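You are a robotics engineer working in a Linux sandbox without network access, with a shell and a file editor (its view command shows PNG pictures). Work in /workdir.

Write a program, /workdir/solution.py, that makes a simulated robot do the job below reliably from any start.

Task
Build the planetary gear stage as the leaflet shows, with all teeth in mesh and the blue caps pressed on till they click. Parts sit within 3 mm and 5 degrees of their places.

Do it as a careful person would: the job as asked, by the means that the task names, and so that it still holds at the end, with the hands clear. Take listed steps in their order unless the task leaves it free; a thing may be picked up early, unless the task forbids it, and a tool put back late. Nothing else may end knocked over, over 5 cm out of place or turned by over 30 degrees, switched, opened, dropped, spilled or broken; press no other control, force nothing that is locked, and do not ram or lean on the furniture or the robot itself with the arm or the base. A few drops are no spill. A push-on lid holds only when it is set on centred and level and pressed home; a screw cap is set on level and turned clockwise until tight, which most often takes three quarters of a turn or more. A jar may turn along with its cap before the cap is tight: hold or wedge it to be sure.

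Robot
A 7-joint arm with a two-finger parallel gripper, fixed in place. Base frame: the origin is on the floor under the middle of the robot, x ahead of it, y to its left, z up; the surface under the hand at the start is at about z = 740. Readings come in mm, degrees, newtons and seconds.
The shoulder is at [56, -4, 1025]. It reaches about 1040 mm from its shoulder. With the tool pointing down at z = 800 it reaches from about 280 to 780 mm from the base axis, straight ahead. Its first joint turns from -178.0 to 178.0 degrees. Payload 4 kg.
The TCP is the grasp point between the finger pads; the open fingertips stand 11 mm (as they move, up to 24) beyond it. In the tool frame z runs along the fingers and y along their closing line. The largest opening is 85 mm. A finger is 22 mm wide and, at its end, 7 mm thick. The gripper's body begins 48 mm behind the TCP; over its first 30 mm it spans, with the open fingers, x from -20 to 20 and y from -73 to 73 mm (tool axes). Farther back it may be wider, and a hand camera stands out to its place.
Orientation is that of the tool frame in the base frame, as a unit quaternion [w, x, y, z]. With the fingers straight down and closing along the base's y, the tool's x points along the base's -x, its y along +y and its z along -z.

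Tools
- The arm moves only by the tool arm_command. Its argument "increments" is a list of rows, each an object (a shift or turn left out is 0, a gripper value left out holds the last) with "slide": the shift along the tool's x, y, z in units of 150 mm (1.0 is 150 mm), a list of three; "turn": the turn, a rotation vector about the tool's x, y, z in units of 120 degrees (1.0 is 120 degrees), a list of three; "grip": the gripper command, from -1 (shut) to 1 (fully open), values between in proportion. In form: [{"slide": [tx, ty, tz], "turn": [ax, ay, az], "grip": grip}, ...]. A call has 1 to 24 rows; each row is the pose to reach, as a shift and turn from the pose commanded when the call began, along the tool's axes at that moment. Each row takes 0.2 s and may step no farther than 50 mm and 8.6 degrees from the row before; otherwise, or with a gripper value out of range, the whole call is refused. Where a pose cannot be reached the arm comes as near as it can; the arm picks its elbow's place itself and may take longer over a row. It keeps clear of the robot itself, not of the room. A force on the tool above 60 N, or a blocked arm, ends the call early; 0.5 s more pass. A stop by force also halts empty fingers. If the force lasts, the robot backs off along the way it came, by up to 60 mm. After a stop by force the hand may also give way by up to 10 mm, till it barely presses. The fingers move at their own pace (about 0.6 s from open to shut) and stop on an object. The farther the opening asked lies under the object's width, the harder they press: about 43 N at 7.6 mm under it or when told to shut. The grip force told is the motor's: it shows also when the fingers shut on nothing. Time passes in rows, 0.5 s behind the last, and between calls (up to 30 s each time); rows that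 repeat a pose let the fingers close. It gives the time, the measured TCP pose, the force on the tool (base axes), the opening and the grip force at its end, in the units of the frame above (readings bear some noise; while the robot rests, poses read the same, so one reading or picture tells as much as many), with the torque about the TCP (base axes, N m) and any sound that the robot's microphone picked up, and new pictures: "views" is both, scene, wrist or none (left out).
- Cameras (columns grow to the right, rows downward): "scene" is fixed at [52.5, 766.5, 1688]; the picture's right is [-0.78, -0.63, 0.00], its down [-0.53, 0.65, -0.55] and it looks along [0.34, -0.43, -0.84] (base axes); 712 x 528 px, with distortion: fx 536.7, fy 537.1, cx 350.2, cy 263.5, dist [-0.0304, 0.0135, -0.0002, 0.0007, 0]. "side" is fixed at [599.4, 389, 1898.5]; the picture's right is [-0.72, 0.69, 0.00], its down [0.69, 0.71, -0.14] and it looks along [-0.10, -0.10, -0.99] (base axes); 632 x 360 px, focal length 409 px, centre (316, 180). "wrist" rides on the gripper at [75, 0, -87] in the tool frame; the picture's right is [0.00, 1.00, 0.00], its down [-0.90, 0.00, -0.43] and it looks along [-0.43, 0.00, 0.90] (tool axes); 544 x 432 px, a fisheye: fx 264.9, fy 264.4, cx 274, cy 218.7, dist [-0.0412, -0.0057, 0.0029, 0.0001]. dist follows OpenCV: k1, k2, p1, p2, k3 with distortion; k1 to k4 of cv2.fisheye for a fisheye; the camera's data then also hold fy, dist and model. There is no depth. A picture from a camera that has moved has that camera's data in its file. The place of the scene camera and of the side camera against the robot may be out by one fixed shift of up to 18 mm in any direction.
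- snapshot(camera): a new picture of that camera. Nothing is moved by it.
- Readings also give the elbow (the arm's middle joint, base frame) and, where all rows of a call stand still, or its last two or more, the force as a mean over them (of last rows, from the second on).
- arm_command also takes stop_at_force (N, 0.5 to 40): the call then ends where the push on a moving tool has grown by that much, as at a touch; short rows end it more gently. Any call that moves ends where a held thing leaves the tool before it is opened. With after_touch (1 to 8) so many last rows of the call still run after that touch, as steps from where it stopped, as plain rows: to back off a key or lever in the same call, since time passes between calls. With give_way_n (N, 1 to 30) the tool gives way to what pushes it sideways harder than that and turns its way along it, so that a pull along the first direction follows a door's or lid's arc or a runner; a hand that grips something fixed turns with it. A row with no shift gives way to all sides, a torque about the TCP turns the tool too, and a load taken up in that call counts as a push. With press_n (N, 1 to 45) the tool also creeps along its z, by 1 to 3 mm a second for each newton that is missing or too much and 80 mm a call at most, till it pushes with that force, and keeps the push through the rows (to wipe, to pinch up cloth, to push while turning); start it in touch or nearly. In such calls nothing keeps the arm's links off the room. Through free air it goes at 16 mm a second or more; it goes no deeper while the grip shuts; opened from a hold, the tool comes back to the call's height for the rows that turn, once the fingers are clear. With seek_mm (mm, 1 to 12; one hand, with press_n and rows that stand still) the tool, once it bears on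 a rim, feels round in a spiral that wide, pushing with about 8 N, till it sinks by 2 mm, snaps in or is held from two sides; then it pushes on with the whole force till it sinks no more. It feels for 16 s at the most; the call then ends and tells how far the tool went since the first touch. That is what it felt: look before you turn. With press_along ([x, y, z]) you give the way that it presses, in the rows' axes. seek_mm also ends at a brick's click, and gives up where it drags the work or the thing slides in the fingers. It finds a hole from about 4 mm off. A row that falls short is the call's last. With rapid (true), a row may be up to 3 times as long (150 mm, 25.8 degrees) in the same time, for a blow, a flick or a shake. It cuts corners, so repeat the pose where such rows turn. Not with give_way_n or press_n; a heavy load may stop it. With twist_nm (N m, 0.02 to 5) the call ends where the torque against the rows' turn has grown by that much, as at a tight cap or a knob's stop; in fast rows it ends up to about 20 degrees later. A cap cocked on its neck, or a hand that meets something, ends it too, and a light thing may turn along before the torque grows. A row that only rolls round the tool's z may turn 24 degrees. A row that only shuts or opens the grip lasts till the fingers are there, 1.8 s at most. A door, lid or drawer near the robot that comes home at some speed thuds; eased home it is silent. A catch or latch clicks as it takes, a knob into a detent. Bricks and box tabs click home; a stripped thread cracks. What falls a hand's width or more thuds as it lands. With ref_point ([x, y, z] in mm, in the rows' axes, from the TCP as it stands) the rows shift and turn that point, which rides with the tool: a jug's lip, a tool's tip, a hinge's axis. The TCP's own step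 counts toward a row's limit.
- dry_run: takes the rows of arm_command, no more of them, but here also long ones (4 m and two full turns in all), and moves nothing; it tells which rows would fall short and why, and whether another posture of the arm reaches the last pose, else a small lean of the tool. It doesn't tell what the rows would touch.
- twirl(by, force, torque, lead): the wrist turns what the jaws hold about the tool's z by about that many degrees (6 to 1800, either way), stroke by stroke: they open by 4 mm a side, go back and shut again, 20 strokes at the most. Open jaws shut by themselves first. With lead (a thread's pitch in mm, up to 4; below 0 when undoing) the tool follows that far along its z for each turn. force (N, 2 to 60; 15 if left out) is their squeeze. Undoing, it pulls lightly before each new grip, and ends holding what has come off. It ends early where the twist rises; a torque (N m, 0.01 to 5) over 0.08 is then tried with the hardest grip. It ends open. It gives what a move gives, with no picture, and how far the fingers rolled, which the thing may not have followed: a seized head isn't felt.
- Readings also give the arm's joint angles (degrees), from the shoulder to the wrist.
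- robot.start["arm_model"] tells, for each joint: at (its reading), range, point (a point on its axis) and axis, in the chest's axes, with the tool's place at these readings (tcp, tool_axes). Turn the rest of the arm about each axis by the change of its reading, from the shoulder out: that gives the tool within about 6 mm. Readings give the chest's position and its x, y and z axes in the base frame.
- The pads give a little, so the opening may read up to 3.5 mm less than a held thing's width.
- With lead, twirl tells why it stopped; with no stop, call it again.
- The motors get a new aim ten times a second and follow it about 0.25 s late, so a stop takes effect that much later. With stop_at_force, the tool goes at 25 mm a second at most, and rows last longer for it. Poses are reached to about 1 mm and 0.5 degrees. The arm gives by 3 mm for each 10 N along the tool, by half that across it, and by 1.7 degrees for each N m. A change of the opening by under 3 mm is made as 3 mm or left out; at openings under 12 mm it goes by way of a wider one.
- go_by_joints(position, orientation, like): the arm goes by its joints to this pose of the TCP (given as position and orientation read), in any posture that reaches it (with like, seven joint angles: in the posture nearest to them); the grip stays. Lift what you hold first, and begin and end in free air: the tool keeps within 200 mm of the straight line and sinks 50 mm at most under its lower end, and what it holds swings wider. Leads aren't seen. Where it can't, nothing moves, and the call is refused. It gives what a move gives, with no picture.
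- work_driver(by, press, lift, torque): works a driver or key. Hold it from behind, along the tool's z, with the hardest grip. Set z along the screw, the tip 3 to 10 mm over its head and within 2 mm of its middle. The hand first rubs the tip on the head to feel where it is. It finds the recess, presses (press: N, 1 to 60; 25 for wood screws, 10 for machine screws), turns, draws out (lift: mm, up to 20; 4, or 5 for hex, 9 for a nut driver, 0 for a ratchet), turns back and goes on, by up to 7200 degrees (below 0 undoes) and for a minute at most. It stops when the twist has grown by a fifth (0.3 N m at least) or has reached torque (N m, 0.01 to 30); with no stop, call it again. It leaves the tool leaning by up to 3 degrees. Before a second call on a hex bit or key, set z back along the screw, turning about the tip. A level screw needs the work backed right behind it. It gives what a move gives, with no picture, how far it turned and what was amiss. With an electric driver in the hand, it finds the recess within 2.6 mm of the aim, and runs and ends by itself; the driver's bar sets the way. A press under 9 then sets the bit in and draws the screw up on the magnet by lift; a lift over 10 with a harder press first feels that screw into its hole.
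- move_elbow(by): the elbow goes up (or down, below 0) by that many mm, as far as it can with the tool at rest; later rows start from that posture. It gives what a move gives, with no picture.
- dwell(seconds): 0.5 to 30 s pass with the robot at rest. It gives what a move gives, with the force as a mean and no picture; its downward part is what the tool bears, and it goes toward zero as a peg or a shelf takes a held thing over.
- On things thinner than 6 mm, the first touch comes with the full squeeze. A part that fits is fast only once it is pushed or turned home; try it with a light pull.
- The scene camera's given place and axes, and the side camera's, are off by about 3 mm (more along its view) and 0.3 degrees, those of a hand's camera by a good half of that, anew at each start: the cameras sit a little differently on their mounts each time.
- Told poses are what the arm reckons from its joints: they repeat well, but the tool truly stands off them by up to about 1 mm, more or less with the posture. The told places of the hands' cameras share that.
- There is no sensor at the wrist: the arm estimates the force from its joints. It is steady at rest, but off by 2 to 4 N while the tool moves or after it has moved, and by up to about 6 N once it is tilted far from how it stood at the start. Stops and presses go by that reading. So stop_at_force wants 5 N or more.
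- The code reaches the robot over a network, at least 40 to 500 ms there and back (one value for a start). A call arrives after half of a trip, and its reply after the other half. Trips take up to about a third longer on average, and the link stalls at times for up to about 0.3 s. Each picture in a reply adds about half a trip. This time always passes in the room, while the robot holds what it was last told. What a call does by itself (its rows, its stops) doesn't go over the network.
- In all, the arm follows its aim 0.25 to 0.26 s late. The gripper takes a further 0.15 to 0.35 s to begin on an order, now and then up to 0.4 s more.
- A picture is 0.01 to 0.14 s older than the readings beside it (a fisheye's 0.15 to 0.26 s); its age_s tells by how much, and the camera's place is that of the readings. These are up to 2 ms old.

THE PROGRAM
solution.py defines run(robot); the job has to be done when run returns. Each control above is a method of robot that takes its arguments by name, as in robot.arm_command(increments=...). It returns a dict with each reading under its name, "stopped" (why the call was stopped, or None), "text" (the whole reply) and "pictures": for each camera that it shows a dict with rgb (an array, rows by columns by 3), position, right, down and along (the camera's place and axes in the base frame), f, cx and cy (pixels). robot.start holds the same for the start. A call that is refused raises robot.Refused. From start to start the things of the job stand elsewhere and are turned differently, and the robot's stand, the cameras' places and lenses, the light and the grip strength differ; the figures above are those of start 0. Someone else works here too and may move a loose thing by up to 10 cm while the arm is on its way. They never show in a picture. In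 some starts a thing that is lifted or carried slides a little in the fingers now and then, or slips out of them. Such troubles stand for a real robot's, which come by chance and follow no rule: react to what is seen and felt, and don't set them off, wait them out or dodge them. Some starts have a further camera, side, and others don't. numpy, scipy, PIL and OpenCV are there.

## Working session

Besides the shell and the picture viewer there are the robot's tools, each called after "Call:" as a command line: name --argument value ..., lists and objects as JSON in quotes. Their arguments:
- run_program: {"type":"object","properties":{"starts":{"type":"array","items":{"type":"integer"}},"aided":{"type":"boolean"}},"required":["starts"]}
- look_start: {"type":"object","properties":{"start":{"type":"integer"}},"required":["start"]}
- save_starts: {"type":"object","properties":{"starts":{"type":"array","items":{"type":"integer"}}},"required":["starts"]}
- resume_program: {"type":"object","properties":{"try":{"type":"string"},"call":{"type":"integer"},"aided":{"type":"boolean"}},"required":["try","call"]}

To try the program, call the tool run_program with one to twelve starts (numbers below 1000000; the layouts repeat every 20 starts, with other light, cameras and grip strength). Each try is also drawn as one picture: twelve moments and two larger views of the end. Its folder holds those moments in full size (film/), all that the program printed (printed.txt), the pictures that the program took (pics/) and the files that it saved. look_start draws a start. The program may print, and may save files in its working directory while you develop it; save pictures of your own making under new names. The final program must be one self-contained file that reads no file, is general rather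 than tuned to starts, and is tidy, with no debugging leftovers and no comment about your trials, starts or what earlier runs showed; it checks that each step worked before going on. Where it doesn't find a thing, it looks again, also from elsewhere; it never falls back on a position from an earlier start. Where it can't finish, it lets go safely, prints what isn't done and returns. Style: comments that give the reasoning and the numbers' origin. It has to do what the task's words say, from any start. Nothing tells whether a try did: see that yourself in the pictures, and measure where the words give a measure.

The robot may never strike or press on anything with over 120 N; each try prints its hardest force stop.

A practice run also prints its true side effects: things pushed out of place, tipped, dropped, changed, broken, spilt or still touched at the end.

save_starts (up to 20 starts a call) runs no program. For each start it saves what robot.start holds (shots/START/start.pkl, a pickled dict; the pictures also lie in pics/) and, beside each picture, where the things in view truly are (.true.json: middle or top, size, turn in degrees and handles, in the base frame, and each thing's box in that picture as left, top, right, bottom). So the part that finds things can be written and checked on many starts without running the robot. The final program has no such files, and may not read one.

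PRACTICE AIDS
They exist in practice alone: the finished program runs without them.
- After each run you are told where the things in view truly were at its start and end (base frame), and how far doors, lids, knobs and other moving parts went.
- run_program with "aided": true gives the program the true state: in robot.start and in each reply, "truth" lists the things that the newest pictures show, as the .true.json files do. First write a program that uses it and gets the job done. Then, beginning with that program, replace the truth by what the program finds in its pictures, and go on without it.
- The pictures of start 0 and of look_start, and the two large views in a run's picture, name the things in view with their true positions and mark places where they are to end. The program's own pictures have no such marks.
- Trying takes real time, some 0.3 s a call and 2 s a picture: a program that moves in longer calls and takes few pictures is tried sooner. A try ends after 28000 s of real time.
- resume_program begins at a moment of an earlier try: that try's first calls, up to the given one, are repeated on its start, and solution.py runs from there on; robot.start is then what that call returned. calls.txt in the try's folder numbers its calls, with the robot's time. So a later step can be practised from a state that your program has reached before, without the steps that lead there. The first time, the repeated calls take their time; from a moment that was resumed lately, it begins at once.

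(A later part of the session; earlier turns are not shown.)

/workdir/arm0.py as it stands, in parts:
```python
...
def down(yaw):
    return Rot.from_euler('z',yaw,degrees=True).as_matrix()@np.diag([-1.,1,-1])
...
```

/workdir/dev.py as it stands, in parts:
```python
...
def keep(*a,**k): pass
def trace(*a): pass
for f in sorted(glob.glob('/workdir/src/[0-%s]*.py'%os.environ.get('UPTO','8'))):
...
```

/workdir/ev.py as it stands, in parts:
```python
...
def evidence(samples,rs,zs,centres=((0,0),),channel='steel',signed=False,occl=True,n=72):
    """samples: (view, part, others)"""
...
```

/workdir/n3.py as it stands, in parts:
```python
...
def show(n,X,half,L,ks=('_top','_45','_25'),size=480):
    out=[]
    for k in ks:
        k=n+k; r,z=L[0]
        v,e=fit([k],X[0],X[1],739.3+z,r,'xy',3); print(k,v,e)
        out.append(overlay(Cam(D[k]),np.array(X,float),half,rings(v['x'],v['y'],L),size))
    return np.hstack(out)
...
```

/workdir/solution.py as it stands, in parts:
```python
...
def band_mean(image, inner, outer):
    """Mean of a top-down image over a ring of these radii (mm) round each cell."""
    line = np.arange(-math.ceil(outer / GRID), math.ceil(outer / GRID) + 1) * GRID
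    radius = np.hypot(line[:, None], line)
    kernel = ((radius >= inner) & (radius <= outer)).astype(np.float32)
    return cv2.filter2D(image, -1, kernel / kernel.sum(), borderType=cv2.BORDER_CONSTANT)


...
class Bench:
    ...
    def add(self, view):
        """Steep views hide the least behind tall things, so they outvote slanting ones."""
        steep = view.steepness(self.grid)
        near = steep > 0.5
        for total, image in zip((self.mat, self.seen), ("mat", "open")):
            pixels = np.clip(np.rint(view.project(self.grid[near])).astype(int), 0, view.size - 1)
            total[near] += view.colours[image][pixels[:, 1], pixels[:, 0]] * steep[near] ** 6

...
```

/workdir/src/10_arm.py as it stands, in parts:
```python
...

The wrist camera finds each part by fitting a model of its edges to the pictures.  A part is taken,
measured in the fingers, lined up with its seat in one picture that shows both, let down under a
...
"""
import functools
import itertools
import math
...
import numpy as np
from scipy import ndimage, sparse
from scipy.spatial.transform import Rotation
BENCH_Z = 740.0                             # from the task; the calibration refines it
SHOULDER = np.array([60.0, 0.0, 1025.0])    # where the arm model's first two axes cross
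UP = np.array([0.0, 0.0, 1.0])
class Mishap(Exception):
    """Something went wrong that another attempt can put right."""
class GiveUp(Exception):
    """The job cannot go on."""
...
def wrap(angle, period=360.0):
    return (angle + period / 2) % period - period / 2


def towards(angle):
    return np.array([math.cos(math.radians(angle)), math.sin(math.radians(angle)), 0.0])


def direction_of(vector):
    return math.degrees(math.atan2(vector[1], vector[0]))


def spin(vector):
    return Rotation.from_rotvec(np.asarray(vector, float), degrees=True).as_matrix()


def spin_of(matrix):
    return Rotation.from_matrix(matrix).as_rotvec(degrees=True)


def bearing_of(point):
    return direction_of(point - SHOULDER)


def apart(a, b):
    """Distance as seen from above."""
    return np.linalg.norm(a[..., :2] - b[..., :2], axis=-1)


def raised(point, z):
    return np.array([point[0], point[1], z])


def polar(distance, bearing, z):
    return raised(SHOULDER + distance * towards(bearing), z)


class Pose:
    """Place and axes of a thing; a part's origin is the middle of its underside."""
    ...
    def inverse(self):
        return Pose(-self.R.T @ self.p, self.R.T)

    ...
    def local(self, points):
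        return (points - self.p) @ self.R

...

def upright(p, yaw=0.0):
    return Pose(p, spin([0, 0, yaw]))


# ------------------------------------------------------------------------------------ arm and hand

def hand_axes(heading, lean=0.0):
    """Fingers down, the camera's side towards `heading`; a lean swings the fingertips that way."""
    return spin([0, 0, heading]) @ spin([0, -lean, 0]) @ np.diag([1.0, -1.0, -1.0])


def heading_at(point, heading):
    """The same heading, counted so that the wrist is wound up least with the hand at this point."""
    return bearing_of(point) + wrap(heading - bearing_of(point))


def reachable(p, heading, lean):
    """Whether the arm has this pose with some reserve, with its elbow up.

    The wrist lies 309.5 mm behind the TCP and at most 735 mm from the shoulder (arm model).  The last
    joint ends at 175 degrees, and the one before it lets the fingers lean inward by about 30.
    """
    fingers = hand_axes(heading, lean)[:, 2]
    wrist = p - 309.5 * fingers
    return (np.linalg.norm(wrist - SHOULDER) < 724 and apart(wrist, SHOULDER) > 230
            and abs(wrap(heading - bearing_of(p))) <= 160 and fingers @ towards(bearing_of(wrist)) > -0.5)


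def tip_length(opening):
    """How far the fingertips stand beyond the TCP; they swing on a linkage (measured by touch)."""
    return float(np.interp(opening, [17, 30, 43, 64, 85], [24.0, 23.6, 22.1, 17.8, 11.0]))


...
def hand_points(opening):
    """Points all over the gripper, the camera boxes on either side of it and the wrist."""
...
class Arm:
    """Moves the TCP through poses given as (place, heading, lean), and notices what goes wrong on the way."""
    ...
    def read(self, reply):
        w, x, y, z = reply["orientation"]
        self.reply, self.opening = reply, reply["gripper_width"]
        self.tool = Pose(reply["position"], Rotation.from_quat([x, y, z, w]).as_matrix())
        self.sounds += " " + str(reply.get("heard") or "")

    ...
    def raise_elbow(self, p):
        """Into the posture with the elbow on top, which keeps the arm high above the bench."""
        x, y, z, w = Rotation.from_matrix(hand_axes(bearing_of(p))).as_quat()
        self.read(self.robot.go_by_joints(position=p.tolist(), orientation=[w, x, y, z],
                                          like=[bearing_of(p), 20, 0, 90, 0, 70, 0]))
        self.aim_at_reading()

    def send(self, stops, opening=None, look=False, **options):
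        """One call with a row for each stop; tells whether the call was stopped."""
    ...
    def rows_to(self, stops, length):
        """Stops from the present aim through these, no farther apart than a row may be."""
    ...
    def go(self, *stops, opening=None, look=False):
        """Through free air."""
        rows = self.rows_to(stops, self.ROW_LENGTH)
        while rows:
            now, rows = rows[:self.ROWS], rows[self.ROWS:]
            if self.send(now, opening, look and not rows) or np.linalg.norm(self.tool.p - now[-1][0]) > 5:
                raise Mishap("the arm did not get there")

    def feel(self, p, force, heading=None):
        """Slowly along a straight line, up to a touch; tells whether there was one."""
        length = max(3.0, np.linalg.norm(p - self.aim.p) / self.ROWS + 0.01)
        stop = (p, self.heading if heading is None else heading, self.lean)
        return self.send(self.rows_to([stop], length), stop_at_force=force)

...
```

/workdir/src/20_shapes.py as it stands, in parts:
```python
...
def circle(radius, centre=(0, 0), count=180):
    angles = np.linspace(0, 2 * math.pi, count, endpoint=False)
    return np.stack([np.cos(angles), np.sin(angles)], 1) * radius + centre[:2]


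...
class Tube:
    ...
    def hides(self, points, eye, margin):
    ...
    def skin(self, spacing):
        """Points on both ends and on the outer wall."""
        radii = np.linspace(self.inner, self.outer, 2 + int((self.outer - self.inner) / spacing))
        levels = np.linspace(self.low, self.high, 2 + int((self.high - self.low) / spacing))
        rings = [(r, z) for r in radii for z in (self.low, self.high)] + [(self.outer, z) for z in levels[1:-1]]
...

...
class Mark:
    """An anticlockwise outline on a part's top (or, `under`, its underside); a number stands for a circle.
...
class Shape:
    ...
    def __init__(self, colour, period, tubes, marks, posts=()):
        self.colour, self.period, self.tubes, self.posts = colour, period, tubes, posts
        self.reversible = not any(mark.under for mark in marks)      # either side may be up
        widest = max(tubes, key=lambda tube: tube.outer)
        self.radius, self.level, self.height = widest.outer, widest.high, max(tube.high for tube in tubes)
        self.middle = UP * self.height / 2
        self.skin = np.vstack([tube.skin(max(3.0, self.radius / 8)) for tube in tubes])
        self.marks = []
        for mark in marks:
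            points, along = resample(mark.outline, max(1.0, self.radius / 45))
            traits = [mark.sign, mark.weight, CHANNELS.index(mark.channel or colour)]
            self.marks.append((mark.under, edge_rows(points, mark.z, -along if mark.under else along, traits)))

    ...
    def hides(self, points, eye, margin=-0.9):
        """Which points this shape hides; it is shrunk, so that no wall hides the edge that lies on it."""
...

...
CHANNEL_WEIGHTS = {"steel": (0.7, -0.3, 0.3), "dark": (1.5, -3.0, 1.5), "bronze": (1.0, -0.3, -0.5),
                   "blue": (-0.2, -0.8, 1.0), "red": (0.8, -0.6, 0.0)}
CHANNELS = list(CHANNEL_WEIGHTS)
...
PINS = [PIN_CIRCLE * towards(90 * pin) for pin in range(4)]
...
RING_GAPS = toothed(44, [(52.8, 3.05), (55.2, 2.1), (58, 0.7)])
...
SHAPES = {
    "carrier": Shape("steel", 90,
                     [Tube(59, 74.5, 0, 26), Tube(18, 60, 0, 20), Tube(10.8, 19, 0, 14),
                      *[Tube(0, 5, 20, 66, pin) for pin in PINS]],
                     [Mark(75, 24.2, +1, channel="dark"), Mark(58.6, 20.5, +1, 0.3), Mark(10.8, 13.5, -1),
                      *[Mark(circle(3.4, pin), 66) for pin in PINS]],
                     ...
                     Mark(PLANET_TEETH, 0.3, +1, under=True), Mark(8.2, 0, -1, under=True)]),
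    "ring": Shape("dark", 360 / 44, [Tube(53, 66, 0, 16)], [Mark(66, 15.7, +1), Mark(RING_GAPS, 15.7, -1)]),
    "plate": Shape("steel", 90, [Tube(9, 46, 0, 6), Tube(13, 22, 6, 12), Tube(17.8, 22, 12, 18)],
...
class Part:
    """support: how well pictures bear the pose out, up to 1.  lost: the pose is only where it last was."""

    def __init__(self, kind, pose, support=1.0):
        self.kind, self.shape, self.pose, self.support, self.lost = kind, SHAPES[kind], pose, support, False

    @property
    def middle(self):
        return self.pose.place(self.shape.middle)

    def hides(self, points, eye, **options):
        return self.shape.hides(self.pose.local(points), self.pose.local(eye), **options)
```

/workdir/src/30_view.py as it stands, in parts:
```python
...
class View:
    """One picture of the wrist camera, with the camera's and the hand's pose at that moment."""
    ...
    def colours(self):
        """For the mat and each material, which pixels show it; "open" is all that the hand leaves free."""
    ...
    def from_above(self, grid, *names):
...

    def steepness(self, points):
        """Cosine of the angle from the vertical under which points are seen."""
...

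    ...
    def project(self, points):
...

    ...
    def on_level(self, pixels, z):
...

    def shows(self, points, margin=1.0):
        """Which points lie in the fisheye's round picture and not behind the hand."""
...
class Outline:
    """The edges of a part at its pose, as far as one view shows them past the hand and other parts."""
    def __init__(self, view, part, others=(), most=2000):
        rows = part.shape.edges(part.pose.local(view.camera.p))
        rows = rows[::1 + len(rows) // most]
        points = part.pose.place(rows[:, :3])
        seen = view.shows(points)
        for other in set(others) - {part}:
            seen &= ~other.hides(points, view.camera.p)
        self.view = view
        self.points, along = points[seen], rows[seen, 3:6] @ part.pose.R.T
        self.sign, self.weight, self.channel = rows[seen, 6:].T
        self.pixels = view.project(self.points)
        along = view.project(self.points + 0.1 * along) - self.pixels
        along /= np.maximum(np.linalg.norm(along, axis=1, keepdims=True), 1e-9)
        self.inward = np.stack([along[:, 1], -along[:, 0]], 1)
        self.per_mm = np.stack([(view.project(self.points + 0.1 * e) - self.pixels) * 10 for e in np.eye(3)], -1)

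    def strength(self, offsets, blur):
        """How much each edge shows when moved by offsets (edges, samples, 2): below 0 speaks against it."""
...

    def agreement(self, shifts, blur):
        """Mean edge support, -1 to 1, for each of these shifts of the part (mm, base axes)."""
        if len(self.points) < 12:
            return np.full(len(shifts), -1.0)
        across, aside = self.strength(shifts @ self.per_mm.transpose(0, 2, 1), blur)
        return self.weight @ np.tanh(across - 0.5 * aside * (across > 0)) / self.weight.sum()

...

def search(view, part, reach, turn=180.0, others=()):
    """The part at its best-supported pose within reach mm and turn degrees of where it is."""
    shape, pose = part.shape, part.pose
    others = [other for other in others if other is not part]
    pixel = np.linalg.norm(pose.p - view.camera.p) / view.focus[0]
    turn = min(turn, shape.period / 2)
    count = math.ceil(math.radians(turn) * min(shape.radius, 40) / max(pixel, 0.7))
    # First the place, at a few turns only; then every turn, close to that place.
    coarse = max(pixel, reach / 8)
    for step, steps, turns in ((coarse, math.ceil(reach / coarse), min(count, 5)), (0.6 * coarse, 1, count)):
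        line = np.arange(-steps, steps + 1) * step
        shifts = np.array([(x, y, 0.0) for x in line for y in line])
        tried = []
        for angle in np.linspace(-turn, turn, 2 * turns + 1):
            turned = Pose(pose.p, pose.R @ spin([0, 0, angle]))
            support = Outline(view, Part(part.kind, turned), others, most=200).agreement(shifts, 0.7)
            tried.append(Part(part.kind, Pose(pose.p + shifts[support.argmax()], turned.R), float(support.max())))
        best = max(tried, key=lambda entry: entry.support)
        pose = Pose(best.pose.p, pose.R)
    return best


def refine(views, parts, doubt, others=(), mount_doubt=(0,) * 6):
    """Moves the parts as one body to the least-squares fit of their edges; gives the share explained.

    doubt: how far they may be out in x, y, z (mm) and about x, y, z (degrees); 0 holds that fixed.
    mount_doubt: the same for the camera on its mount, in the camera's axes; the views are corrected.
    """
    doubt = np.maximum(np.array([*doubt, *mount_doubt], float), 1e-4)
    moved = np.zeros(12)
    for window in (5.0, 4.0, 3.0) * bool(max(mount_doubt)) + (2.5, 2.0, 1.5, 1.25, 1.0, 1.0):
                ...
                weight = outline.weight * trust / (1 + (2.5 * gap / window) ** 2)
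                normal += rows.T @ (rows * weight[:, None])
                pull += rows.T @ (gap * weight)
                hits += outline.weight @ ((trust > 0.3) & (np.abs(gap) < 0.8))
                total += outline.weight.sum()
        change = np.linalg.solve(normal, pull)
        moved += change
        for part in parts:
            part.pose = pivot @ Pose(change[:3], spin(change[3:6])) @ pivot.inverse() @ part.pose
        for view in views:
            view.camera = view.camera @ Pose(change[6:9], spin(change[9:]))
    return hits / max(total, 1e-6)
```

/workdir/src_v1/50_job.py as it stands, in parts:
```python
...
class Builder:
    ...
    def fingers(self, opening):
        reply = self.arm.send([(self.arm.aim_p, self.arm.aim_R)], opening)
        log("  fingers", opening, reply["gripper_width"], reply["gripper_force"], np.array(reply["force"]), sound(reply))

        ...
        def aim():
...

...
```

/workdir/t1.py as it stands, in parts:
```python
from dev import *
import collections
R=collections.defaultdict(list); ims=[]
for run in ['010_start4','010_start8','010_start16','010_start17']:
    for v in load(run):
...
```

View /workdir/v/a.png

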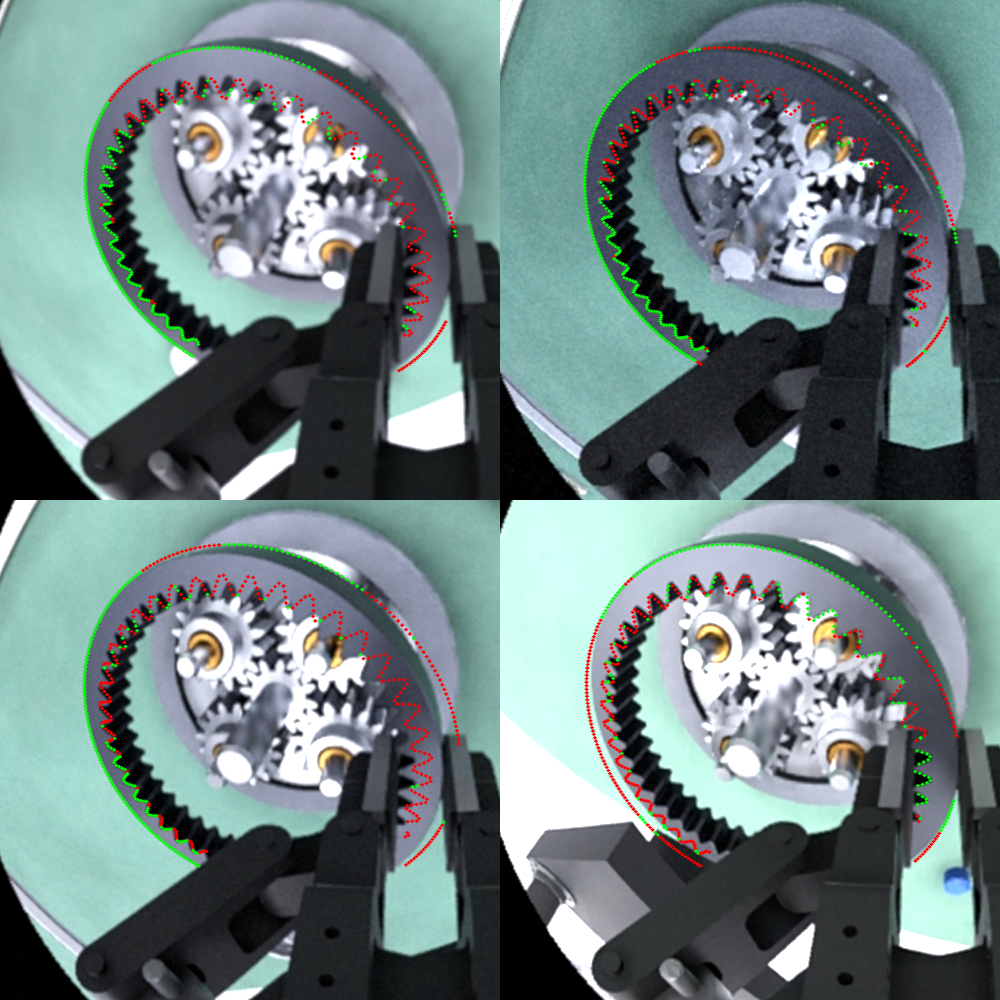

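```bash
cd /workdir; python - <<'E'
import re
def sub(f,a,b):
    s=open(f).read(); assert s.count(a)==1,(f,a,s.count(a)); open(f,'w').write(s.replace(a,b))
f='src/10_arm.py'
sub(f,'import functools\n','import collections\nimport functools\n')
sub(f,'from scipy import ndimage, sparse','from scipy import ndimage')
sub(f,'''    return (np.linalg.norm(wrist - SHOULDER) < 724 and apart(wrist, SHOULDER) > 230
            and abs(wrap(heading - bearing_of(p))) <= 160 and fingers @ towards(bearing_of(wrist)) > -0.5)''',
'''    return (np.linalg.norm(wrist - SHOULDER) < 724 and apart(wrist, SHOULDER) > 230
            and abs(heading_at(p, heading) - bearing_of(wrist)) <= 160 and fingers @ towards(bearing_of(wrist)) > -0.5)''')
s=open(f).read()
i=s.index('    def feel(self')
s=s[:i]+'''    def feel(self, stop, force, look=False):
        """Slowly along a straight line, up to a touch; tells whether there was one."""
        length = max(3.0, np.linalg.norm(stop[0] - self.aim.p) / self.ROWS + 0.01)
        return self.send(self.rows_to([stop], length), look=look, stop_at_force=force)

    def here(self, up=0.0):
        return self.aim.p + UP * up, self.heading, self.lean

    def stay(self, rows=1, **options):
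        """Rows that stand still, for the fingers, a press or a picture."""
        return self.send([self.here()] * rows, **options)
'''
open(f,'w').write(s)
f='src/20_shapes.py'
sub(f,'''        self.skin = np.vstack([tube.skin(max(3.0, self.radius / 8)) for tube in tubes])
''','''        self.skin = np.vstack([tube.skin(1.7) for tube in tubes])       # dense enough to fill the bench's map
        self.body = self.skin[::1 + len(self.skin) // 200]
''')
sub(f,'''"blue": (-0.2, -0.8, 1.0), "red": (0.8, -0.6, 0.0)}''','''"blue": (-0.2, -0.8, 1.0), "red": (0.8, -0.6, 0.0), "light": (0.3, 0.4, 0.3)}''')
sub(f,'Mark(RING_GAPS, 15.7, -1)]','Mark(RING_GAPS, 15.7, channel="light")]')
sub(f,'''    """support: how well pictures bear the pose out, up to 1.  lost: the pose is only where it last was."""

    def __init__(self, kind, pose, support=1.0):
        self.kind, self.shape, self.pose, self.support, self.lost = kind, SHAPES[kind], pose, support, False
''','''    """lost: the pose is only where the part last was.  bad_headings: those in which taking it failed."""

    def __init__(self, kind, pose, lost=False):
        self.kind, self.shape, self.pose, self.lost, self.bad_headings = kind, SHAPES[kind], pose, lost, []

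    def moved(self, move):
        return Part(self.kind, move @ self.pose)
''')
sub('src/10_arm.py','''def upright(p, yaw=0.0):
    return Pose(p, spin([0, 0, yaw]))
''','''def upright(p, yaw=0.0):
    return Pose(p, spin([0, 0, yaw]))


def turning(point, vector):
    """The motion that turns things about a point by this rotation vector."""
    return Pose(point, spin(vector)) @ Pose(-point)
''')
f='src/30_view.py'
sub(f,'''        rows = rows[::1 + len(rows) // most]
        points = part.pose.place(rows[:, :3])
''','''        stride = 1 + len(rows) // most
        rows = rows[::stride]
        points = part.pose.place(rows[:, :3])
''')
sub(f,'''        self.pixels = view.project(self.points)
        along =''','''        self.length = stride * self.weight.sum()
        self.pixels = view.project(self.points)
        along =''')
sub(f,'''        if len(self.points) < 12:
            return np.full(len(shifts), -1.0)
        across, aside = self.strength(shifts @ self.per_mm.transpose(0, 2, 1), blur)
''','''        rays = self.points - self.view.camera.p
        farther = 1 + rays @ shifts.T / (rays * rays).sum(1, keepdims=True)
        across, aside = self.strength(shifts @ self.per_mm.transpose(0, 2, 1) / farther[..., None], blur)
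''')
s=open(f).read()
i,j=s.index('def search('),s.index('def refine(')
s=s[:i]+'''def evidence(views, parts, others=(), shifts=np.zeros((1, 3)), blur=0.7, most=200):
    """The mean edge support for each shift of the parts, and how many mm of their edges show."""
    outlines = [Outline(view, part, [*parts, *others], most) for view in views for part in parts]
    outlines = [outline for outline in outlines if len(outline.points) >= 8]
    length = sum(outline.length for outline in outlines)
    total = sum((outline.length * outline.agreement(shifts, blur) for outline in outlines), np.zeros(len(shifts)))
    return total / max(length, 20), length


def search(view, parts, reach, turn=180.0, others=()):
    """Moves the parts as one body to the best-supported pose within reach mm and turn degrees; gives that support."""
    first, others = parts[0], set(others) - set(parts)
    pixel = np.linalg.norm(first.pose.p - view.camera.p) / view.focus[0]
    turn = min(turn, first.shape.period / 2)
    count = math.ceil(math.radians(turn) * min(first.shape.radius, 40) / max(pixel, 0.7))
    # First the place, at a few turns only; then every turn, close to that place.
    coarse = np.clip(pixel, reach / 8, reach)
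    shift = np.zeros(3)
    for step, steps, turns in ((coarse, round(reach / coarse), min(count, 5)), (0.6 * coarse, 1, count)):
        line = np.arange(-steps, steps + 1) * step
        shifts = shift + [(x, y, 0.0) for x in line for y in line]
        moves = [turning(first.pose.p, angle * first.pose.R[:, 2]) for angle in np.linspace(-turn, turn, 2 * turns + 1)]
        support = np.array([evidence([view], [part.moved(move) for part in parts], others, shifts)[0] for move in moves])
        best_move, best_shift = np.unravel_index(support.argmax(), support.shape)
        shift = shifts[best_shift]
    for part in parts:
        part.pose = Pose(shift) @ moves[best_move] @ part.pose
    return support.max()


'''+s[j:]
s=s.replace('''            part.pose = pivot @ Pose(change[:3], spin(change[3:6])) @ pivot.inverse() @ part.pose''','''            part.pose = Pose(change[:3]) @ turning(pivot.p, change[3:6]) @ part.pose''')
open(f,'w').write(s)
E
cat > src/40_bench.py <<'E'


# ------------------------------------------------------------------------- finding parts in pictures

COUNTS = {"carrier": 1, "bearing": 2, "sun": 1, "bush": 4, "planet": 4, "ring": 1, "plate": 1, "cap": 4,
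          "hub": 1, "star": 1}
GRID = 2.5          # cell size of all top-down maps
SEEN = 0.55         # edge support from which a part counts as seen; true ones have 0.7 and more


def level_grid(middle, half, z, spacing=GRID):
    line = np.arange(-half, half + 1, spacing)
    return np.stack(np.meshgrid(middle[0] + line, middle[1] + line, [z], indexing="ij"), -1)[:, :, 0]


def band_mean(image, inner, outer):
    """Mean of a top-down image over a ring of these radii (mm) round each cell."""
    line = np.arange(-math.ceil(outer / GRID), math.ceil(outer / GRID) + 1) * GRID
    radius = np.hypot(line[:, None], line)
    kernel = ((radius >= inner) & (radius <= outer)).astype(np.float32)
    return cv2.filter2D(image, -1, kernel / kernel.sum(), borderType=cv2.BORDER_CONSTANT)


def patches(view, kind):
    """Places where a patch of the part's colour and size lies on the mat, as (worth, place, view)."""
    shape = SHAPES[kind]
    grid = level_grid(view.camera.p, 1.5 * (view.camera.p[2] - BENCH_Z), BENCH_Z + shape.level)
    colour, mat, free = view.from_above(grid, shape.colour, "mat", "open")
    inside = (56, 65) if kind == "ring" else (0.4 * shape.radius, 0.85 * shape.radius)
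    outside = (shape.radius + 3, shape.radius + 9)
    seen = band_mean(free, *inside)
    core = band_mean(colour, *inside) / (seen + 1e-3)
    halo = band_mean(mat, *outside) / (band_mean(free, *outside) + 1e-3)
    fit = cv2.GaussianBlur(core + halo - 1, (0, 0), 1.0) * (seen > 0.75)
    peaks = (fit == ndimage.maximum_filter(fit, int(shape.radius / GRID) * 2 + 1)) & (fit > 0.35)
    return [(worth, raised(p, BENCH_Z), view)
            for worth, p in zip((fit * seen ** 2 * view.steepness(grid) ** 2)[peaks], grid[peaks])]


def overlap(a, b):
    return apart(a.pose.p, b.pose.p) < 0.8 * (a.shape.radius + b.shape.radius)


def detect(views):
    """The parts that the views show upright on the mat; of each kind the surest, up to its number."""
    support = {}
    for kind in sorted(COUNTS, key=lambda kind: -SHAPES[kind].radius):
        tried = []
        for _, p, view in sorted((patch for view in views for patch in patches(view, kind)), key=lambda c: -c[0]):
            guess = Part(kind, upright(p))
            # Two views of a place are enough, and none is needed where a part is sure already.
            if (sum(overlap(guess, other) for other in tried) < 2
                    and not any(support[other] > 0.78 and overlap(guess, other) for other in support)):
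                tried.append(guess)
                support[guess] = search(view, [guess], 5 + guess.shape.radius / 7)
    parts = []
    for part in sorted(support, key=support.get, reverse=True):
        if (support[part] > SEEN and not any(overlap(part, other) for other in parts)
                and sum(other.kind == part.kind for other in parts) < COUNTS[part.kind]):
            parts.append(part)
    log("detect", len(views), " ".join(f"{p.kind}:{support[p]:.2f}" for p in parts))  # DEV
    return parts


def blobs(mask, grid, shape):
    """The patches of a top-down mask that are large enough for this shape, as (middle, doubt of that)."""
    labels, count = ndimage.label(ndimage.binary_closing(ndimage.binary_opening(mask, np.ones((2, 2))), iterations=3))
    least = 0.5 * shape.radius * min(shape.height, 2 * shape.radius)        # a quarter of its side view
    found = [grid[labels == label] for label in range(1, count + 1)]
    return [(cells.mean(0), min(10 + GRID * len(cells) ** 0.5 / 3, 40))
            for cells in sorted(found, key=len, reverse=True) if len(cells) * GRID ** 2 > least]


def changes(before, now, grids):
    """Where two pictures from about the same place differ; each is sampled on its own top-down grid."""
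    old, new = (cv2.remap(cv2.GaussianBlur(view.balanced, (0, 0), 0.8), view.project(grid).astype(np.float32), None,
                          cv2.INTER_LINEAR) for view, grid in zip((before, now), grids))
    slack = np.ones((3, 3))         # the pictures may be out of register by a cell
    excess = np.maximum(new - cv2.dilate(old, slack), cv2.erode(old, slack) - new).max(-1)
    excess = np.maximum(excess, np.maximum(old - cv2.dilate(new, slack), cv2.erode(new, slack) - old).max(-1))
    return (excess > 0.12) & before.shows(grids[0], 4) & now.shows(grids[1], 4)


def attitudes(shape):
    """Ways in which a part can lie, so close that its far ends differ by 4.5 mm: lists of turns about one axis."""
    step = np.clip(math.degrees(4.5 / max(shape.radius, shape.height / 2)), 6, 20)
    steepest = 48 if shape.radius > 40 else 90 if shape.reversible else 180     # wide discs cannot stand on edge
    for tilt in np.linspace(0, steepest, 1 + round(steepest / step)):
        face_on = shape.period and abs(math.cos(math.radians(tilt))) > 0.8
        turns = np.linspace(0, shape.period, 5 if face_on else 1, endpoint=False)
        for way in np.linspace(0, 360, max(1, round(360 * math.sin(math.radians(tilt)) / step)), endpoint=False):
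            yield [spin(tilt * towards(way)) @ spin([0, 0, turn]) for turn in turns]


def worth(support, length):
    """Ranks poses that show different edges: each mm counts by what it has above the support that chance gives."""
    return length * (support - 0.3)


def climb(views, part, others):
    """Shifts and turns a part, in ever smaller steps, for as long as its edges fit the pictures better."""
    shape = part.shape
    neighbours = np.array(list(itertools.product((0, -1, 1), repeat=3)))
    for index, step in enumerate((2.0, 2.0, 1.3, 1.3, 0.8)):
        angle = math.degrees(step / max(shape.radius, shape.height / 2))
        about = np.arange(0, shape.period, angle) if index == 1 else (angle, -angle) if shape.period else ()
        turns = [(0, 0, 0), (angle, 0, 0), (-angle, 0, 0), (0, angle, 0), (0, -angle, 0), *[(0, 0, a) for a in about]]
        moves = [turning(part.middle, part.pose.R @ turn) for turn in turns]
        tried = np.array([worth(*evidence(views, [part.moved(move)], others, step * neighbours, 0.7 + (step > 1) * 0.5, 120))
                          for move in moves])
        best_move, best_shift = np.unravel_index(tried.argmax(), tried.shape)
        part.pose = Pose(step * neighbours[best_shift]) @ moves[best_move] @ part.pose


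def recognise(views, kind, resting_places, others):
    """The pose of a part that may lie in any way, and its support.

    resting_places gives, for the part's body in some attitude, the places that its middle may have.
    """
    shape, guesses = SHAPES[kind], []
    for turns in attitudes(shape):
        middles = resting_places((shape.body - shape.middle) @ turns[0].T)
        usual = np.median(middles, axis=0)
        tried = []
        for R in turns:
            part = Part(kind, Pose(usual - R @ shape.middle, R))
            fit = worth(*evidence(views, [part], (), middles - usual, 1.2, 80))
            tried.append((fit.max(), part.moved(Pose(middles[fit.argmax()] - usual))))
        guesses.append(max(tried, key=lambda guess: guess[0]))
    finalists = []
    for _, part in sorted(guesses, key=lambda guess: -guess[0]):
        if len(finalists) < 8 and not any(np.linalg.norm(part.middle - other.middle) < 5
                                          and part.pose.R[:, 2] @ other.pose.R[:, 2] > 0.9 for other in finalists):
            finalists.append(part)
    for part in finalists:
        climb(views, part, others)
        refine(views, [part], (3, 3, 3, 6, 6, 6), others)
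        log("    finalist", part.middle, round(part.pose.tilt), *np.hstack(evidence(views, [part], others)))  # DEV
    best = max(finalists, key=lambda part: worth(*evidence(views, [part], others)))
    if shape.reversible and best.pose.tilt > 90:
        best = best.moved(turning(best.middle, 180 * best.pose.R[:, 0]))
    return best.pose, evidence(views, [best], others)[0][0]


# ---------------------------------------------------------------------------------------- the bench

class Bench:
    """What stands where: the parts, the leaflet, and clutter, which is whatever else is not bare mat."""
    LEAFLET_HALF_WIDTH, LEAFLET_HEIGHT, LEAFLET_LEAN = 210.0, 265.0, 27.0       # an A3 sheet on its stand
    CLUTTER_HEIGHT = 16.0                                                       # that of the white block

    def __init__(self):
        self.grid = level_grid((400, 250), 900, BENCH_Z)        # all that the arm reaches ahead and to its left
        self.mat, self.seen, self.leaflet = np.zeros((3, *self.grid.shape[:2]), np.float32)
        self.clutter = np.zeros(self.grid.shape[:2], bool)
        self.parts = []

    def cell(self, points):
        cells = np.rint((points[..., :2] - self.grid[0, 0, :2]) / GRID).astype(int)
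        return tuple(np.moveaxis(np.clip(cells, 0, len(self.grid) - 1), -1, 0))

    def add(self, view):
        """Steep views hide the least behind tall things, so they outvote slanting ones."""
        steep = view.steepness(self.grid)
        near = steep > 0.5
        pixels = np.clip(np.rint(view.project(self.grid[near])).astype(int), 0, view.size - 1)
        for total, image in ((self.mat, "mat"), (self.seen, "open")):
            total[near] += view.colours[image][pixels[:, 1], pixels[:, 0]] * steep[near] ** 6

    def bare(self):
        return self.mat > 0.5 * self.seen + 1e-6

    def mat_near(self, point):
        return self.bare()[apart(self.grid, point) < 100].mean()

    def unclutter(self, part):
        self.clutter &= apart(self.grid, part.middle) > max(part.shape.radius, part.shape.height / 2 * (part.pose.tilt > 30)) + 12

    def map_obstacles(self, carrier):
        self.clutter = ~self.bare()
        for part in self.parts:
            self.unclutter(part)
        self.clutter = ndimage.binary_opening(self.clutter, np.ones((5, 5)))
        # The leaflet's foot: a straight edge as long as the sheet, with mat before it and beside it.
        sign = np.where(self.bare(), -1, self.seen > 0).astype(np.float32)
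        offsets, near = level_grid((0, 0), 260, 0.0), apart(self.grid, carrier.pose.p) < 400
        feet = []
        for yaw in bearing_of(carrier.pose.p) + np.arange(-60, 61, 2):
            depth, side, _ = np.moveaxis(upright((0, 0, 0), yaw).local(offsets), -1, 0)
            sheet = (depth > 0) & (depth < 40) & (np.abs(side) < self.LEAFLET_HALF_WIDTH)
            round_it = (depth > -20) & (depth < 40) & (np.abs(side) < self.LEAFLET_HALF_WIDTH + 40) & ~sheet
            fit = cv2.filter2D(sign, -1, np.float32(sheet / sheet.sum() - round_it / round_it.sum()))[near]
            feet.append((fit.max(), upright(self.grid[near][fit.argmax()], yaw)))
        depth, side, _ = np.moveaxis(max(feet, key=lambda foot: foot[0])[1].local(self.grid), -1, 0)
        slope = np.clip(depth / math.tan(math.radians(self.LEAFLET_LEAN)), 0, self.LEAFLET_HEIGHT)
        self.leaflet = np.float32(slope * (np.abs(side) < self.LEAFLET_HALF_WIDTH) * (depth < 200))

    def heights(self, without=None, clutter=True):
        """Map of how high things stand above the bench."""
        heights = np.maximum(self.leaflet, np.float32(self.clutter * clutter * self.CLUTTER_HEIGHT))
        for part in set(self.parts) - {without}:
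            points = part.pose.place(part.shape.skin)
            np.maximum.at(heights, self.cell(points), np.float32(points[:, 2] - BENCH_Z))
        return heights

    def room_gauge(self, without=None):
        """A function for the distance (mm) from the nearest of some points to any obstacle; below 0 they are in one."""
        from_clutter = ndimage.distance_transform_edt(~self.clutter) * GRID
        leaflet = cv2.dilate(self.leaflet, np.ones((5, 5)))

        def room(points):
            cells, z = self.cell(points), points[:, 2] - BENCH_Z
            least = min(np.maximum(from_clutter[cells], z - self.CLUTTER_HEIGHT).min(),
                        np.where(leaflet[cells] > 0, (z - leaflet[cells]) / 2, np.inf).min())
            for part in set(self.parts) - {without}:
                near = points[np.linalg.norm(points - part.middle, axis=1) < part.shape.radius + part.shape.height + 60]
                least = part.shape.distance(part.pose.local(near)).min(initial=least)
            return least
        return room

    def route(self, start, goal, obstacles, radius):
        """A smooth, short track that keeps a disc of this radius off the obstacles as far as that can be done."""
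        t = np.linspace(0, 1, 61)
        ranges, bearings = zip(*((apart(p, SHOULDER), bearing_of(p)) for p in (start, goal)))
        arc = np.array([polar(np.interp(s, (0, 1), ranges), np.interp(s, (0, 1), bearings), 0) for s in t])
        waves = np.sin(np.outer((1, 2, 3), math.pi * t))
        amplitudes = np.array(list(itertools.product(*(np.arange(-n, n + 1) * 0.05 for n in (10, 5, 3)))))
        tracks = arc + (amplitudes @ waves)[..., None] * np.cross(UP, goal - start)
        gap = cv2.distanceTransform(np.uint8(~obstacles), cv2.DIST_L2, 3)[self.cell(tracks)] * GRID - radius
        out = apart(tracks, SHOULDER)
        # Any heading is in reach between 330 and 640 mm from the shoulder.
        overreach = np.maximum(0, np.maximum(min(330, *ranges) - out, out - max(640, *ranges)))
        cost = 1 + 5 * np.exp(-np.maximum(gap, -10) / 20) + overreach
        return tracks[(cost[:, 1:] * apart(tracks[:, 1:], tracks[:, :-1])).sum(1).argmin()]

    def strays(self, view, part):
        """Patches of the part's colour that nothing known accounts for; then those in small clutter."""
        shape = part.shape
        grid = level_grid(view.camera.p, 1.1 * (view.camera.p[2] - BENCH_Z), BENCH_Z + min(shape.height / 2, 20))
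        stray = view.from_above(grid, shape.colour)[0] > 0.5
        ground = view.on_level(view.project(grid), BENCH_Z)
        for other in self.parts:
            if not other.lost and (other.shape.colour == shape.colour or shape.colour in ("steel", "dark")):
                stray[stray] = ~other.hides(ground[stray], view.camera.p, margin=6)
        labels, _ = ndimage.label(self.clutter)
        large = self.clutter & (np.bincount(labels.ravel())[labels] * GRID ** 2 > 15000)    # leaflet, floor
        return [blobs(stray & ~ndimage.binary_dilation(mask, iterations=4)[self.cell(ground)], grid, shape)
                for mask in (self.clutter, large)]

    def resting_places(self, part, place, reach, column):
        """For `recognise`: the part within reach of the place and lowered till it bears, or with its foot in the column."""
        cells = level_grid(place, reach, 0.0, 2.0).reshape(-1, 3)
        cells = cells[apart(cells, place) <= reach]
        # Things are made thinner by a cell, or a part that leans on one would come to rest on top of it.
        floors = [cv2.erode(self.heights(part, clutter), np.ones((3, 3))) for clutter in (False, True)]

        def places(body):
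            under = self.cell(cells[:, None] + body)
            middles = [cells + np.outer((floor[under] - body[:, 2]).max(1) + BENCH_Z, UP) for floor in floors]
            return np.unique(np.vstack([*middles, column + part.shape.middle]), axis=0)
        return places
E
cat > src/50_scout.py <<'E'


# ----------------------------------------------------------------------------- moving and searching

class Scout:
    """Moves the hand over the bench and finds things with its camera."""
    LOOK_Z = BENCH_Z + 228      # camera height of overhead looks: the fingertips then clear the finished stage

    def __init__(self, robot):
        self.arm, self.bench = Arm(robot), Bench()
        told = robot.start["pictures"]["wrist"]
        axes = Rotation.from_matrix(np.stack([told["right"], told["down"], told["along"]], 1)).as_matrix()
        self.mount = self.arm.tool.inverse() @ Pose(told["position"], axes)
        self.stack = []                     # the carrier and what sits on it, in the order of fitting
        self.held = self.in_hand = None     # the part in the fingers and its pose in the tool frame
        self.last_sight = None              # the newest overhead view of the sound stack, and the carrier's pose in it

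    @property
    def carrier(self):
        return self.stack[0]

    def view(self):
        return View(self.arm.reply["pictures"]["wrist"], self.arm.tool, self.arm.opening, self.mount)

    def body(self, opening):
        points = hand_points(round(opening))
        return np.vstack([points, self.in_hand.place(self.held.shape.body)]) if self.held else points

    def travel(self, p, heading, lean, opening=None, look=False):
        """Up, across, and down to this pose or to the lowest safe one above it.

        A part is carried low and over bare mat, so that it comes to no harm and hits nothing should it fall.
        """
        arm, bench = self.arm, self.bench
        heights = bench.heights()
        track = bench.route(arm.aim.p, p, heights > (5 if self.held else 90), self.held.shape.radius if self.held else 70)
        heading = heading_at(p, heading)
        way = np.r_[0, np.cumsum(apart(track[1:], track[:-1]) + 1e-6)]
        count = math.ceil(max(way[-1] / 40, math.hypot(heading - arm.heading, lean - arm.lean) / 7))
        share = np.linspace(0, 1, 3 * count + 1)
        places = np.stack([np.interp(share, way / way[-1], axis) for axis in track.T], 1)
        places[:, 2] = np.interp(share, (0, 1), (arm.aim.p[2], p[2]))
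        headings = np.interp(share, (0, 1), (arm.heading - bearing_of(arm.aim.p), heading - bearing_of(p)))
        headings += [bearing_of(place) for place in places]
        leans = np.interp(share, (0, 1), (arm.lean, lean))
        # 12 mm over what is known, and over any loose part wherever someone may have put it since.
        lowest = max([50, *(part.shape.height + 15 for part in set(bench.parts) - set(self.stack))])
        floor = BENCH_Z + np.maximum(cv2.dilate(heights, np.ones((9, 9))) + 12, lowest)
        body = np.vstack([self.body(width) for width in {arm.opening, opening or arm.opening}])
        for k, place in enumerate(places):
            for change in sorted(range(-45, 46, 3), key=abs) + [0]:         # the least change of lean that is in reach
                if k == 0 or reachable(raised(place, max(place[2], BENCH_Z + 110)), headings[k], leans[k] + change):
                    break
            leans[k] += change
            points = body @ hand_axes(headings[k], leans[k]).T
            place[2] = max(place[2], (floor[bench.cell(points + place)] - points[:, 2]).max())
        end = places[-1].copy()
        places[:, 2] = ndimage.maximum_filter1d(places[:, 2], 5)
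        stops = [*zip(places[::3], headings[::3], leans[::3]), (end, headings[-1], leans[-1])]
        if self.held is None and opening is not None and stops[0][0][2] > arm.aim.p[2] + 1:
            arm.go(stops[0])        # the fingers move only once they are clear of things
        arm.go(*stops, opening=opening, look=look)

    def look_from(self, eye, opening=None):
        """A picture with the camera at this place, or as near to it as the arm reaches."""
        heading = bearing_of(eye)
        eye = polar(np.clip(apart(eye, SHOULDER), 315, 820), heading, eye[2])
        stops = [(eye - hand_axes(heading, lean) @ self.mount.p, heading, lean) for lean in range(0, 46, 3)]
        self.travel(*next((stop for stop in stops if reachable(*stop)), stops[-1]), opening=opening, look=True)
        return self.view()

    def tour(self, z):
        """Overlapping pictures of the whole mat, always going on to the nearest station that lies over it."""
        stations = {(distance, bearing, lean) for distance, lean in ((430, 8), (620, 14)) for bearing in range(-60, 121, 26)}
        choice = stations
        while choice:
            distance, bearing, lean = min(choice, key=lambda s: apart(polar(s[0], s[1], z), self.arm.tool.p))
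            stations = stations - {(distance, bearing, lean)}
            self.travel(polar(distance, bearing, z), bearing, lean, opening=85, look=True)
            yield self.view()
            choice = [s for s in stations if self.bench.mat_near(polar(s[0] + 60, s[1], z)) > 0.25]

    def survey(self):
        """Maps the bench.  The hand passes above all parts and before the leaflet, which stands beyond them."""
        arm, bench, views = self.arm, self.bench, []
        arm.raise_elbow(polar(420, bearing_of(arm.tool.p), 1000))
        for z in (955, 925):
            for view in self.tour(z):
                bench.add(view)
                views.append(view)
            parts = detect(views)
            if len(parts) == sum(COUNTS.values()):
                break
        bench.parts = parts
        self.stack = [part for part in parts if part.kind == "carrier"]
        if not self.stack:
            raise GiveUp("the carrier is not to be seen")
        bench.map_obstacles(self.carrier)

    def calibrate(self):
        """Measures how the camera sits on the hand, from pictures of the carrier at three headings and two heights."""
        self.find_carrier()
        views, places, p = [], [], self.carrier.pose.p
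        for z, turn in ((935, 0), (935, 130), (845, 130), (845, 0), (845, -130), (935, -130)):
            self.travel(raised(p, z), bearing_of(p) + turn, 0, look=True)
            views.append(self.view())
            search(views[-1], self.stack, 10, 6)
            places.append(self.carrier.pose.p[:2])
        # A sideways error of the mount turns with the hand and makes the carrier seem to go round a circle.
        rows = np.vstack([np.hstack([np.eye(2), -view.tool.R[:2, :2]]) for view in views])
        x, y, *error = np.linalg.lstsq(rows, np.ravel(places), rcond=None)[0]
        self.carrier.pose.p[:2] = x, y
        for view in views:
            view.camera = view.tool @ Pose([*error, 0]) @ self.mount
        share = refine(views, self.stack, (5, 5, 1, 0, 0, 5), mount_doubt=(2, 2, 2, 0.3, 0.3, 0.3))
        mount = views[0].tool.inverse() @ views[0].camera
        log("calib", share, np.array(error), mount.p, spin_of(self.mount.R.T @ mount.R), self.carrier.pose.p, self.carrier.pose.yaw)  # DEV
        [keep(view, "calib", self.stack) for view in views]  # DEV
        if share < 0.6:
            raise Mishap("the pictures of the carrier do not agree")
        self.mount = mount

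    def see_stack(self, view, others=()):
        """Brings the stack into line with this picture; tells whether it shows there."""
        before = self.carrier.pose  # DEV
        share = refine([view], self.stack, (2, 2, 0, 0, 0, 0.15), others)
        log("  stack", self.carrier.pose.p - before.p, wrap(self.carrier.pose.yaw - before.yaw), share)  # DEV
        return share > 0.45

    def find_carrier(self):
        """Looks for the carrier from high above where it was, then all over the mat, and moves the stack there."""
        first = [self.look_from(raised(self.carrier.pose.p, self.LOOK_Z + 70))]
        for view in itertools.chain(first, self.tour(955)):
            for _, p, _ in sorted(patches(view, "carrier"), key=lambda patch: apart(patch[1], self.carrier.pose.p)):
                move = Pose(raised(p - self.carrier.pose.p, 0))
                stack = [part.moved(move) for part in self.stack]
                support = search(view, stack, 12)
                log("  carrier", stack[0].pose.p - self.carrier.pose.p, support)  # DEV
                if support > 0.45:
                    for part, seen in zip(self.stack, stack):
                        part.pose = seen.pose
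                    return
        raise GiveUp("the carrier is gone")

    def overlook(self):
        return self.look_from(raised(self.carrier.pose.p, self.LOOK_Z))

    def changed_places(self, shape):
        """Where the stack looks different from when it was last in order."""
        before, pose = self.last_sight
        view = self.overlook()
        if not self.see_stack(view):
            self.find_carrier()
            view = self.overlook()
            self.see_stack(view)
        cells = level_grid((0, 0), 110, 45.0, GRID / 2)
        changed = changes(before, view, (pose.place(cells), self.carrier.pose.place(cells)))
        keep(view, "changes", self.stack, extra=dict(changed=changed, before=(pose.p, pose.R)))  # DEV
        changed = cv2.blur(np.float32(changed), (3, 3))[::2, ::2] > 0.3
        return blobs(changed, self.carrier.pose.place(cells[::2, ::2]), shape)[:3]

    def likely_places(self, part):
        """Places, each with its doubt, where a lost part may be: near its last place first, then anywhere."""
        last = part.pose.p
        nearest_first = lambda places: sorted(places, key=lambda place: apart(place[0], last))
        view = self.look_from(raised(last, self.LOOK_Z + 70), opening=85)
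        keep(view, "wide", [p for p in self.bench.parts if not p.lost], extra=dict(kind=part.kind, last=last))  # DEV
        clear, cluttered = self.bench.strays(view, part)
        yield from nearest_first(clear)
        if apart(last, self.carrier.pose.p) < 220:      # as far as a part bounces and rolls
            yield from self.changed_places(part.shape)
        yield last, 20
        yield from nearest_first(cluttered)
        for view in self.tour(955):
            for places in self.bench.strays(view, part):
                yield from nearest_first(places)

    def find(self, part, column):
        """Searches for a lost part, however it lies.  column: where its foot is if it fell onto its pin or seat."""
        tried = []
        for place, reach in self.likely_places(part):
            if any(apart(place, other) < 12 for other in tried):
                continue
            tried.append(place)
            # Four close pictures; the fingertips, 100 mm under the camera, stay above the part.
            part.pose = upright(raised(place, BENCH_Z))
            under = self.bench.heights(part)[apart(self.bench.grid, place) < part.shape.radius + 20].max()
            eye = raised(place, BENCH_Z + under + part.shape.height + 130)
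            views = [self.look_from(eye + (eye[2] - BENCH_Z) * slant * towards(bearing_of(place) + way), opening=85)
                     for slant, way in ((0, 0), (0.4, 0), (0.45, 100), (0.45, -100))]
            others = [other for other in self.bench.parts if not other.lost and apart(other.pose.p, place) < 150]
            places = self.bench.resting_places(part, place, reach, column[apart(column, place) < reach + 10])
            [keep(view, "find", [part], others, extra=dict(place=place, reach=reach, column=column, truth=truth(self.arm), clutter=np.packbits(self.bench.clutter))) for view in views]  # DEV
            part.pose, support = recognise(views, part.kind, places, others)
            log("  FIND", part.kind, place, reach, "->", part.middle, round(part.pose.tilt), support, nearest_truth(self.arm, part))  # DEV
            if support > 0.45 and not any(other.kind == part.kind and np.linalg.norm(other.middle - part.middle) < 8
                                          for other in others):
                part.lost, part.bad_headings = False, []
                if part.pose.tilt < 8 and abs(part.pose.p[2] - self.carrier.pose.p[2]) < 3:
                    part.pose = upright(raised(part.middle, self.carrier.pose.p[2]), part.pose.yaw)
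                return
        raise GiveUp(f"a {part.kind} is not to be found")
E
cat > src/60_hand.py <<'E'


# ---------------------------------------------------------------------------- taking and setting down

# width: of the part between the pads.  station: where along its axis the fingertips end.  aside: how far
# from that axis.  phase: the hand's heading against the part's own, where that matters.
Grip = collections.namedtuple("Grip", "width station aside phase", defaults=(0.0, None))
Grasp = collections.namedtuple("Grasp", "grip heading lean side")

# For fitting, the fingertips end just above whatever surrounds the seated part.
FIT_GRIPS = {"bearing": Grip(35, 6.5), "sun": Grip(15, 52), "bush": Grip(16, 14), "planet": Grip(26, 15.5),
             "ring": Grip(14, 5, aside=59), "plate": Grip(44, 8, phase=45), "cap": Grip(18, 3.5),
             "hub": Grip(40, 6), "star": Grip(40, 4, phase=90)}
# For moving a part on the bench they reach as low as they can, and round the middle of one that lies.
LOW_GRIPS = {**FIT_GRIPS, "bearing": Grip(35, 1.5), "sun": Grip(15, 45), "bush": Grip(16, 8), "planet": Grip(44, 2),
             "plate": Grip(44, 8), "cap": Grip(18, 1.5), "hub": Grip(40, 3), "star": Grip(40, 1.5, phase=90)}
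SIDE_GRIPS = {**FIT_GRIPS, "bearing": Grip(35, 5.5), "sun": Grip(15, 48), "bush": Grip(16, 17), "planet": Grip(44, 7),
              "hub": Grip(40, 8), "star": Grip(38, 6)}
SPARE = 5.0                 # each finger's distance from a part that it goes past
LEANS = (-50, 60)           # between these only a fingertip's corner can touch the bench (tried by touch)


def grasp_point(part, pose, grasp):
    """Where the TCP is when the hand has the part in this grasp."""
    grip, R = grasp.grip, hand_axes(grasp.heading, grasp.lean)
    if pose.tilt > 135:
        pose = turning(pose.place(part.shape.middle), 180 * pose.R[:, 0]) @ pose
    axis = pose.R[:, 2]
    aside = np.cross(axis, np.cross(R[:, 1], axis))
    tips = pose.p + grip.station * axis + grasp.side * grip.aside * aside
    if pose.tilt < 45:
        # A slanting pad, 22 mm wide, covers most of the part with its lower corner at the station.
        slant = R[:, 0] @ axis
        tips += 11 * (slant * R[:, 0] + abs(slant) * (1 - abs(slant)) * axis)
    tips[2] = max(tips[2], BENCH_Z + 1.5 + 11 * abs(R[2, 0]))
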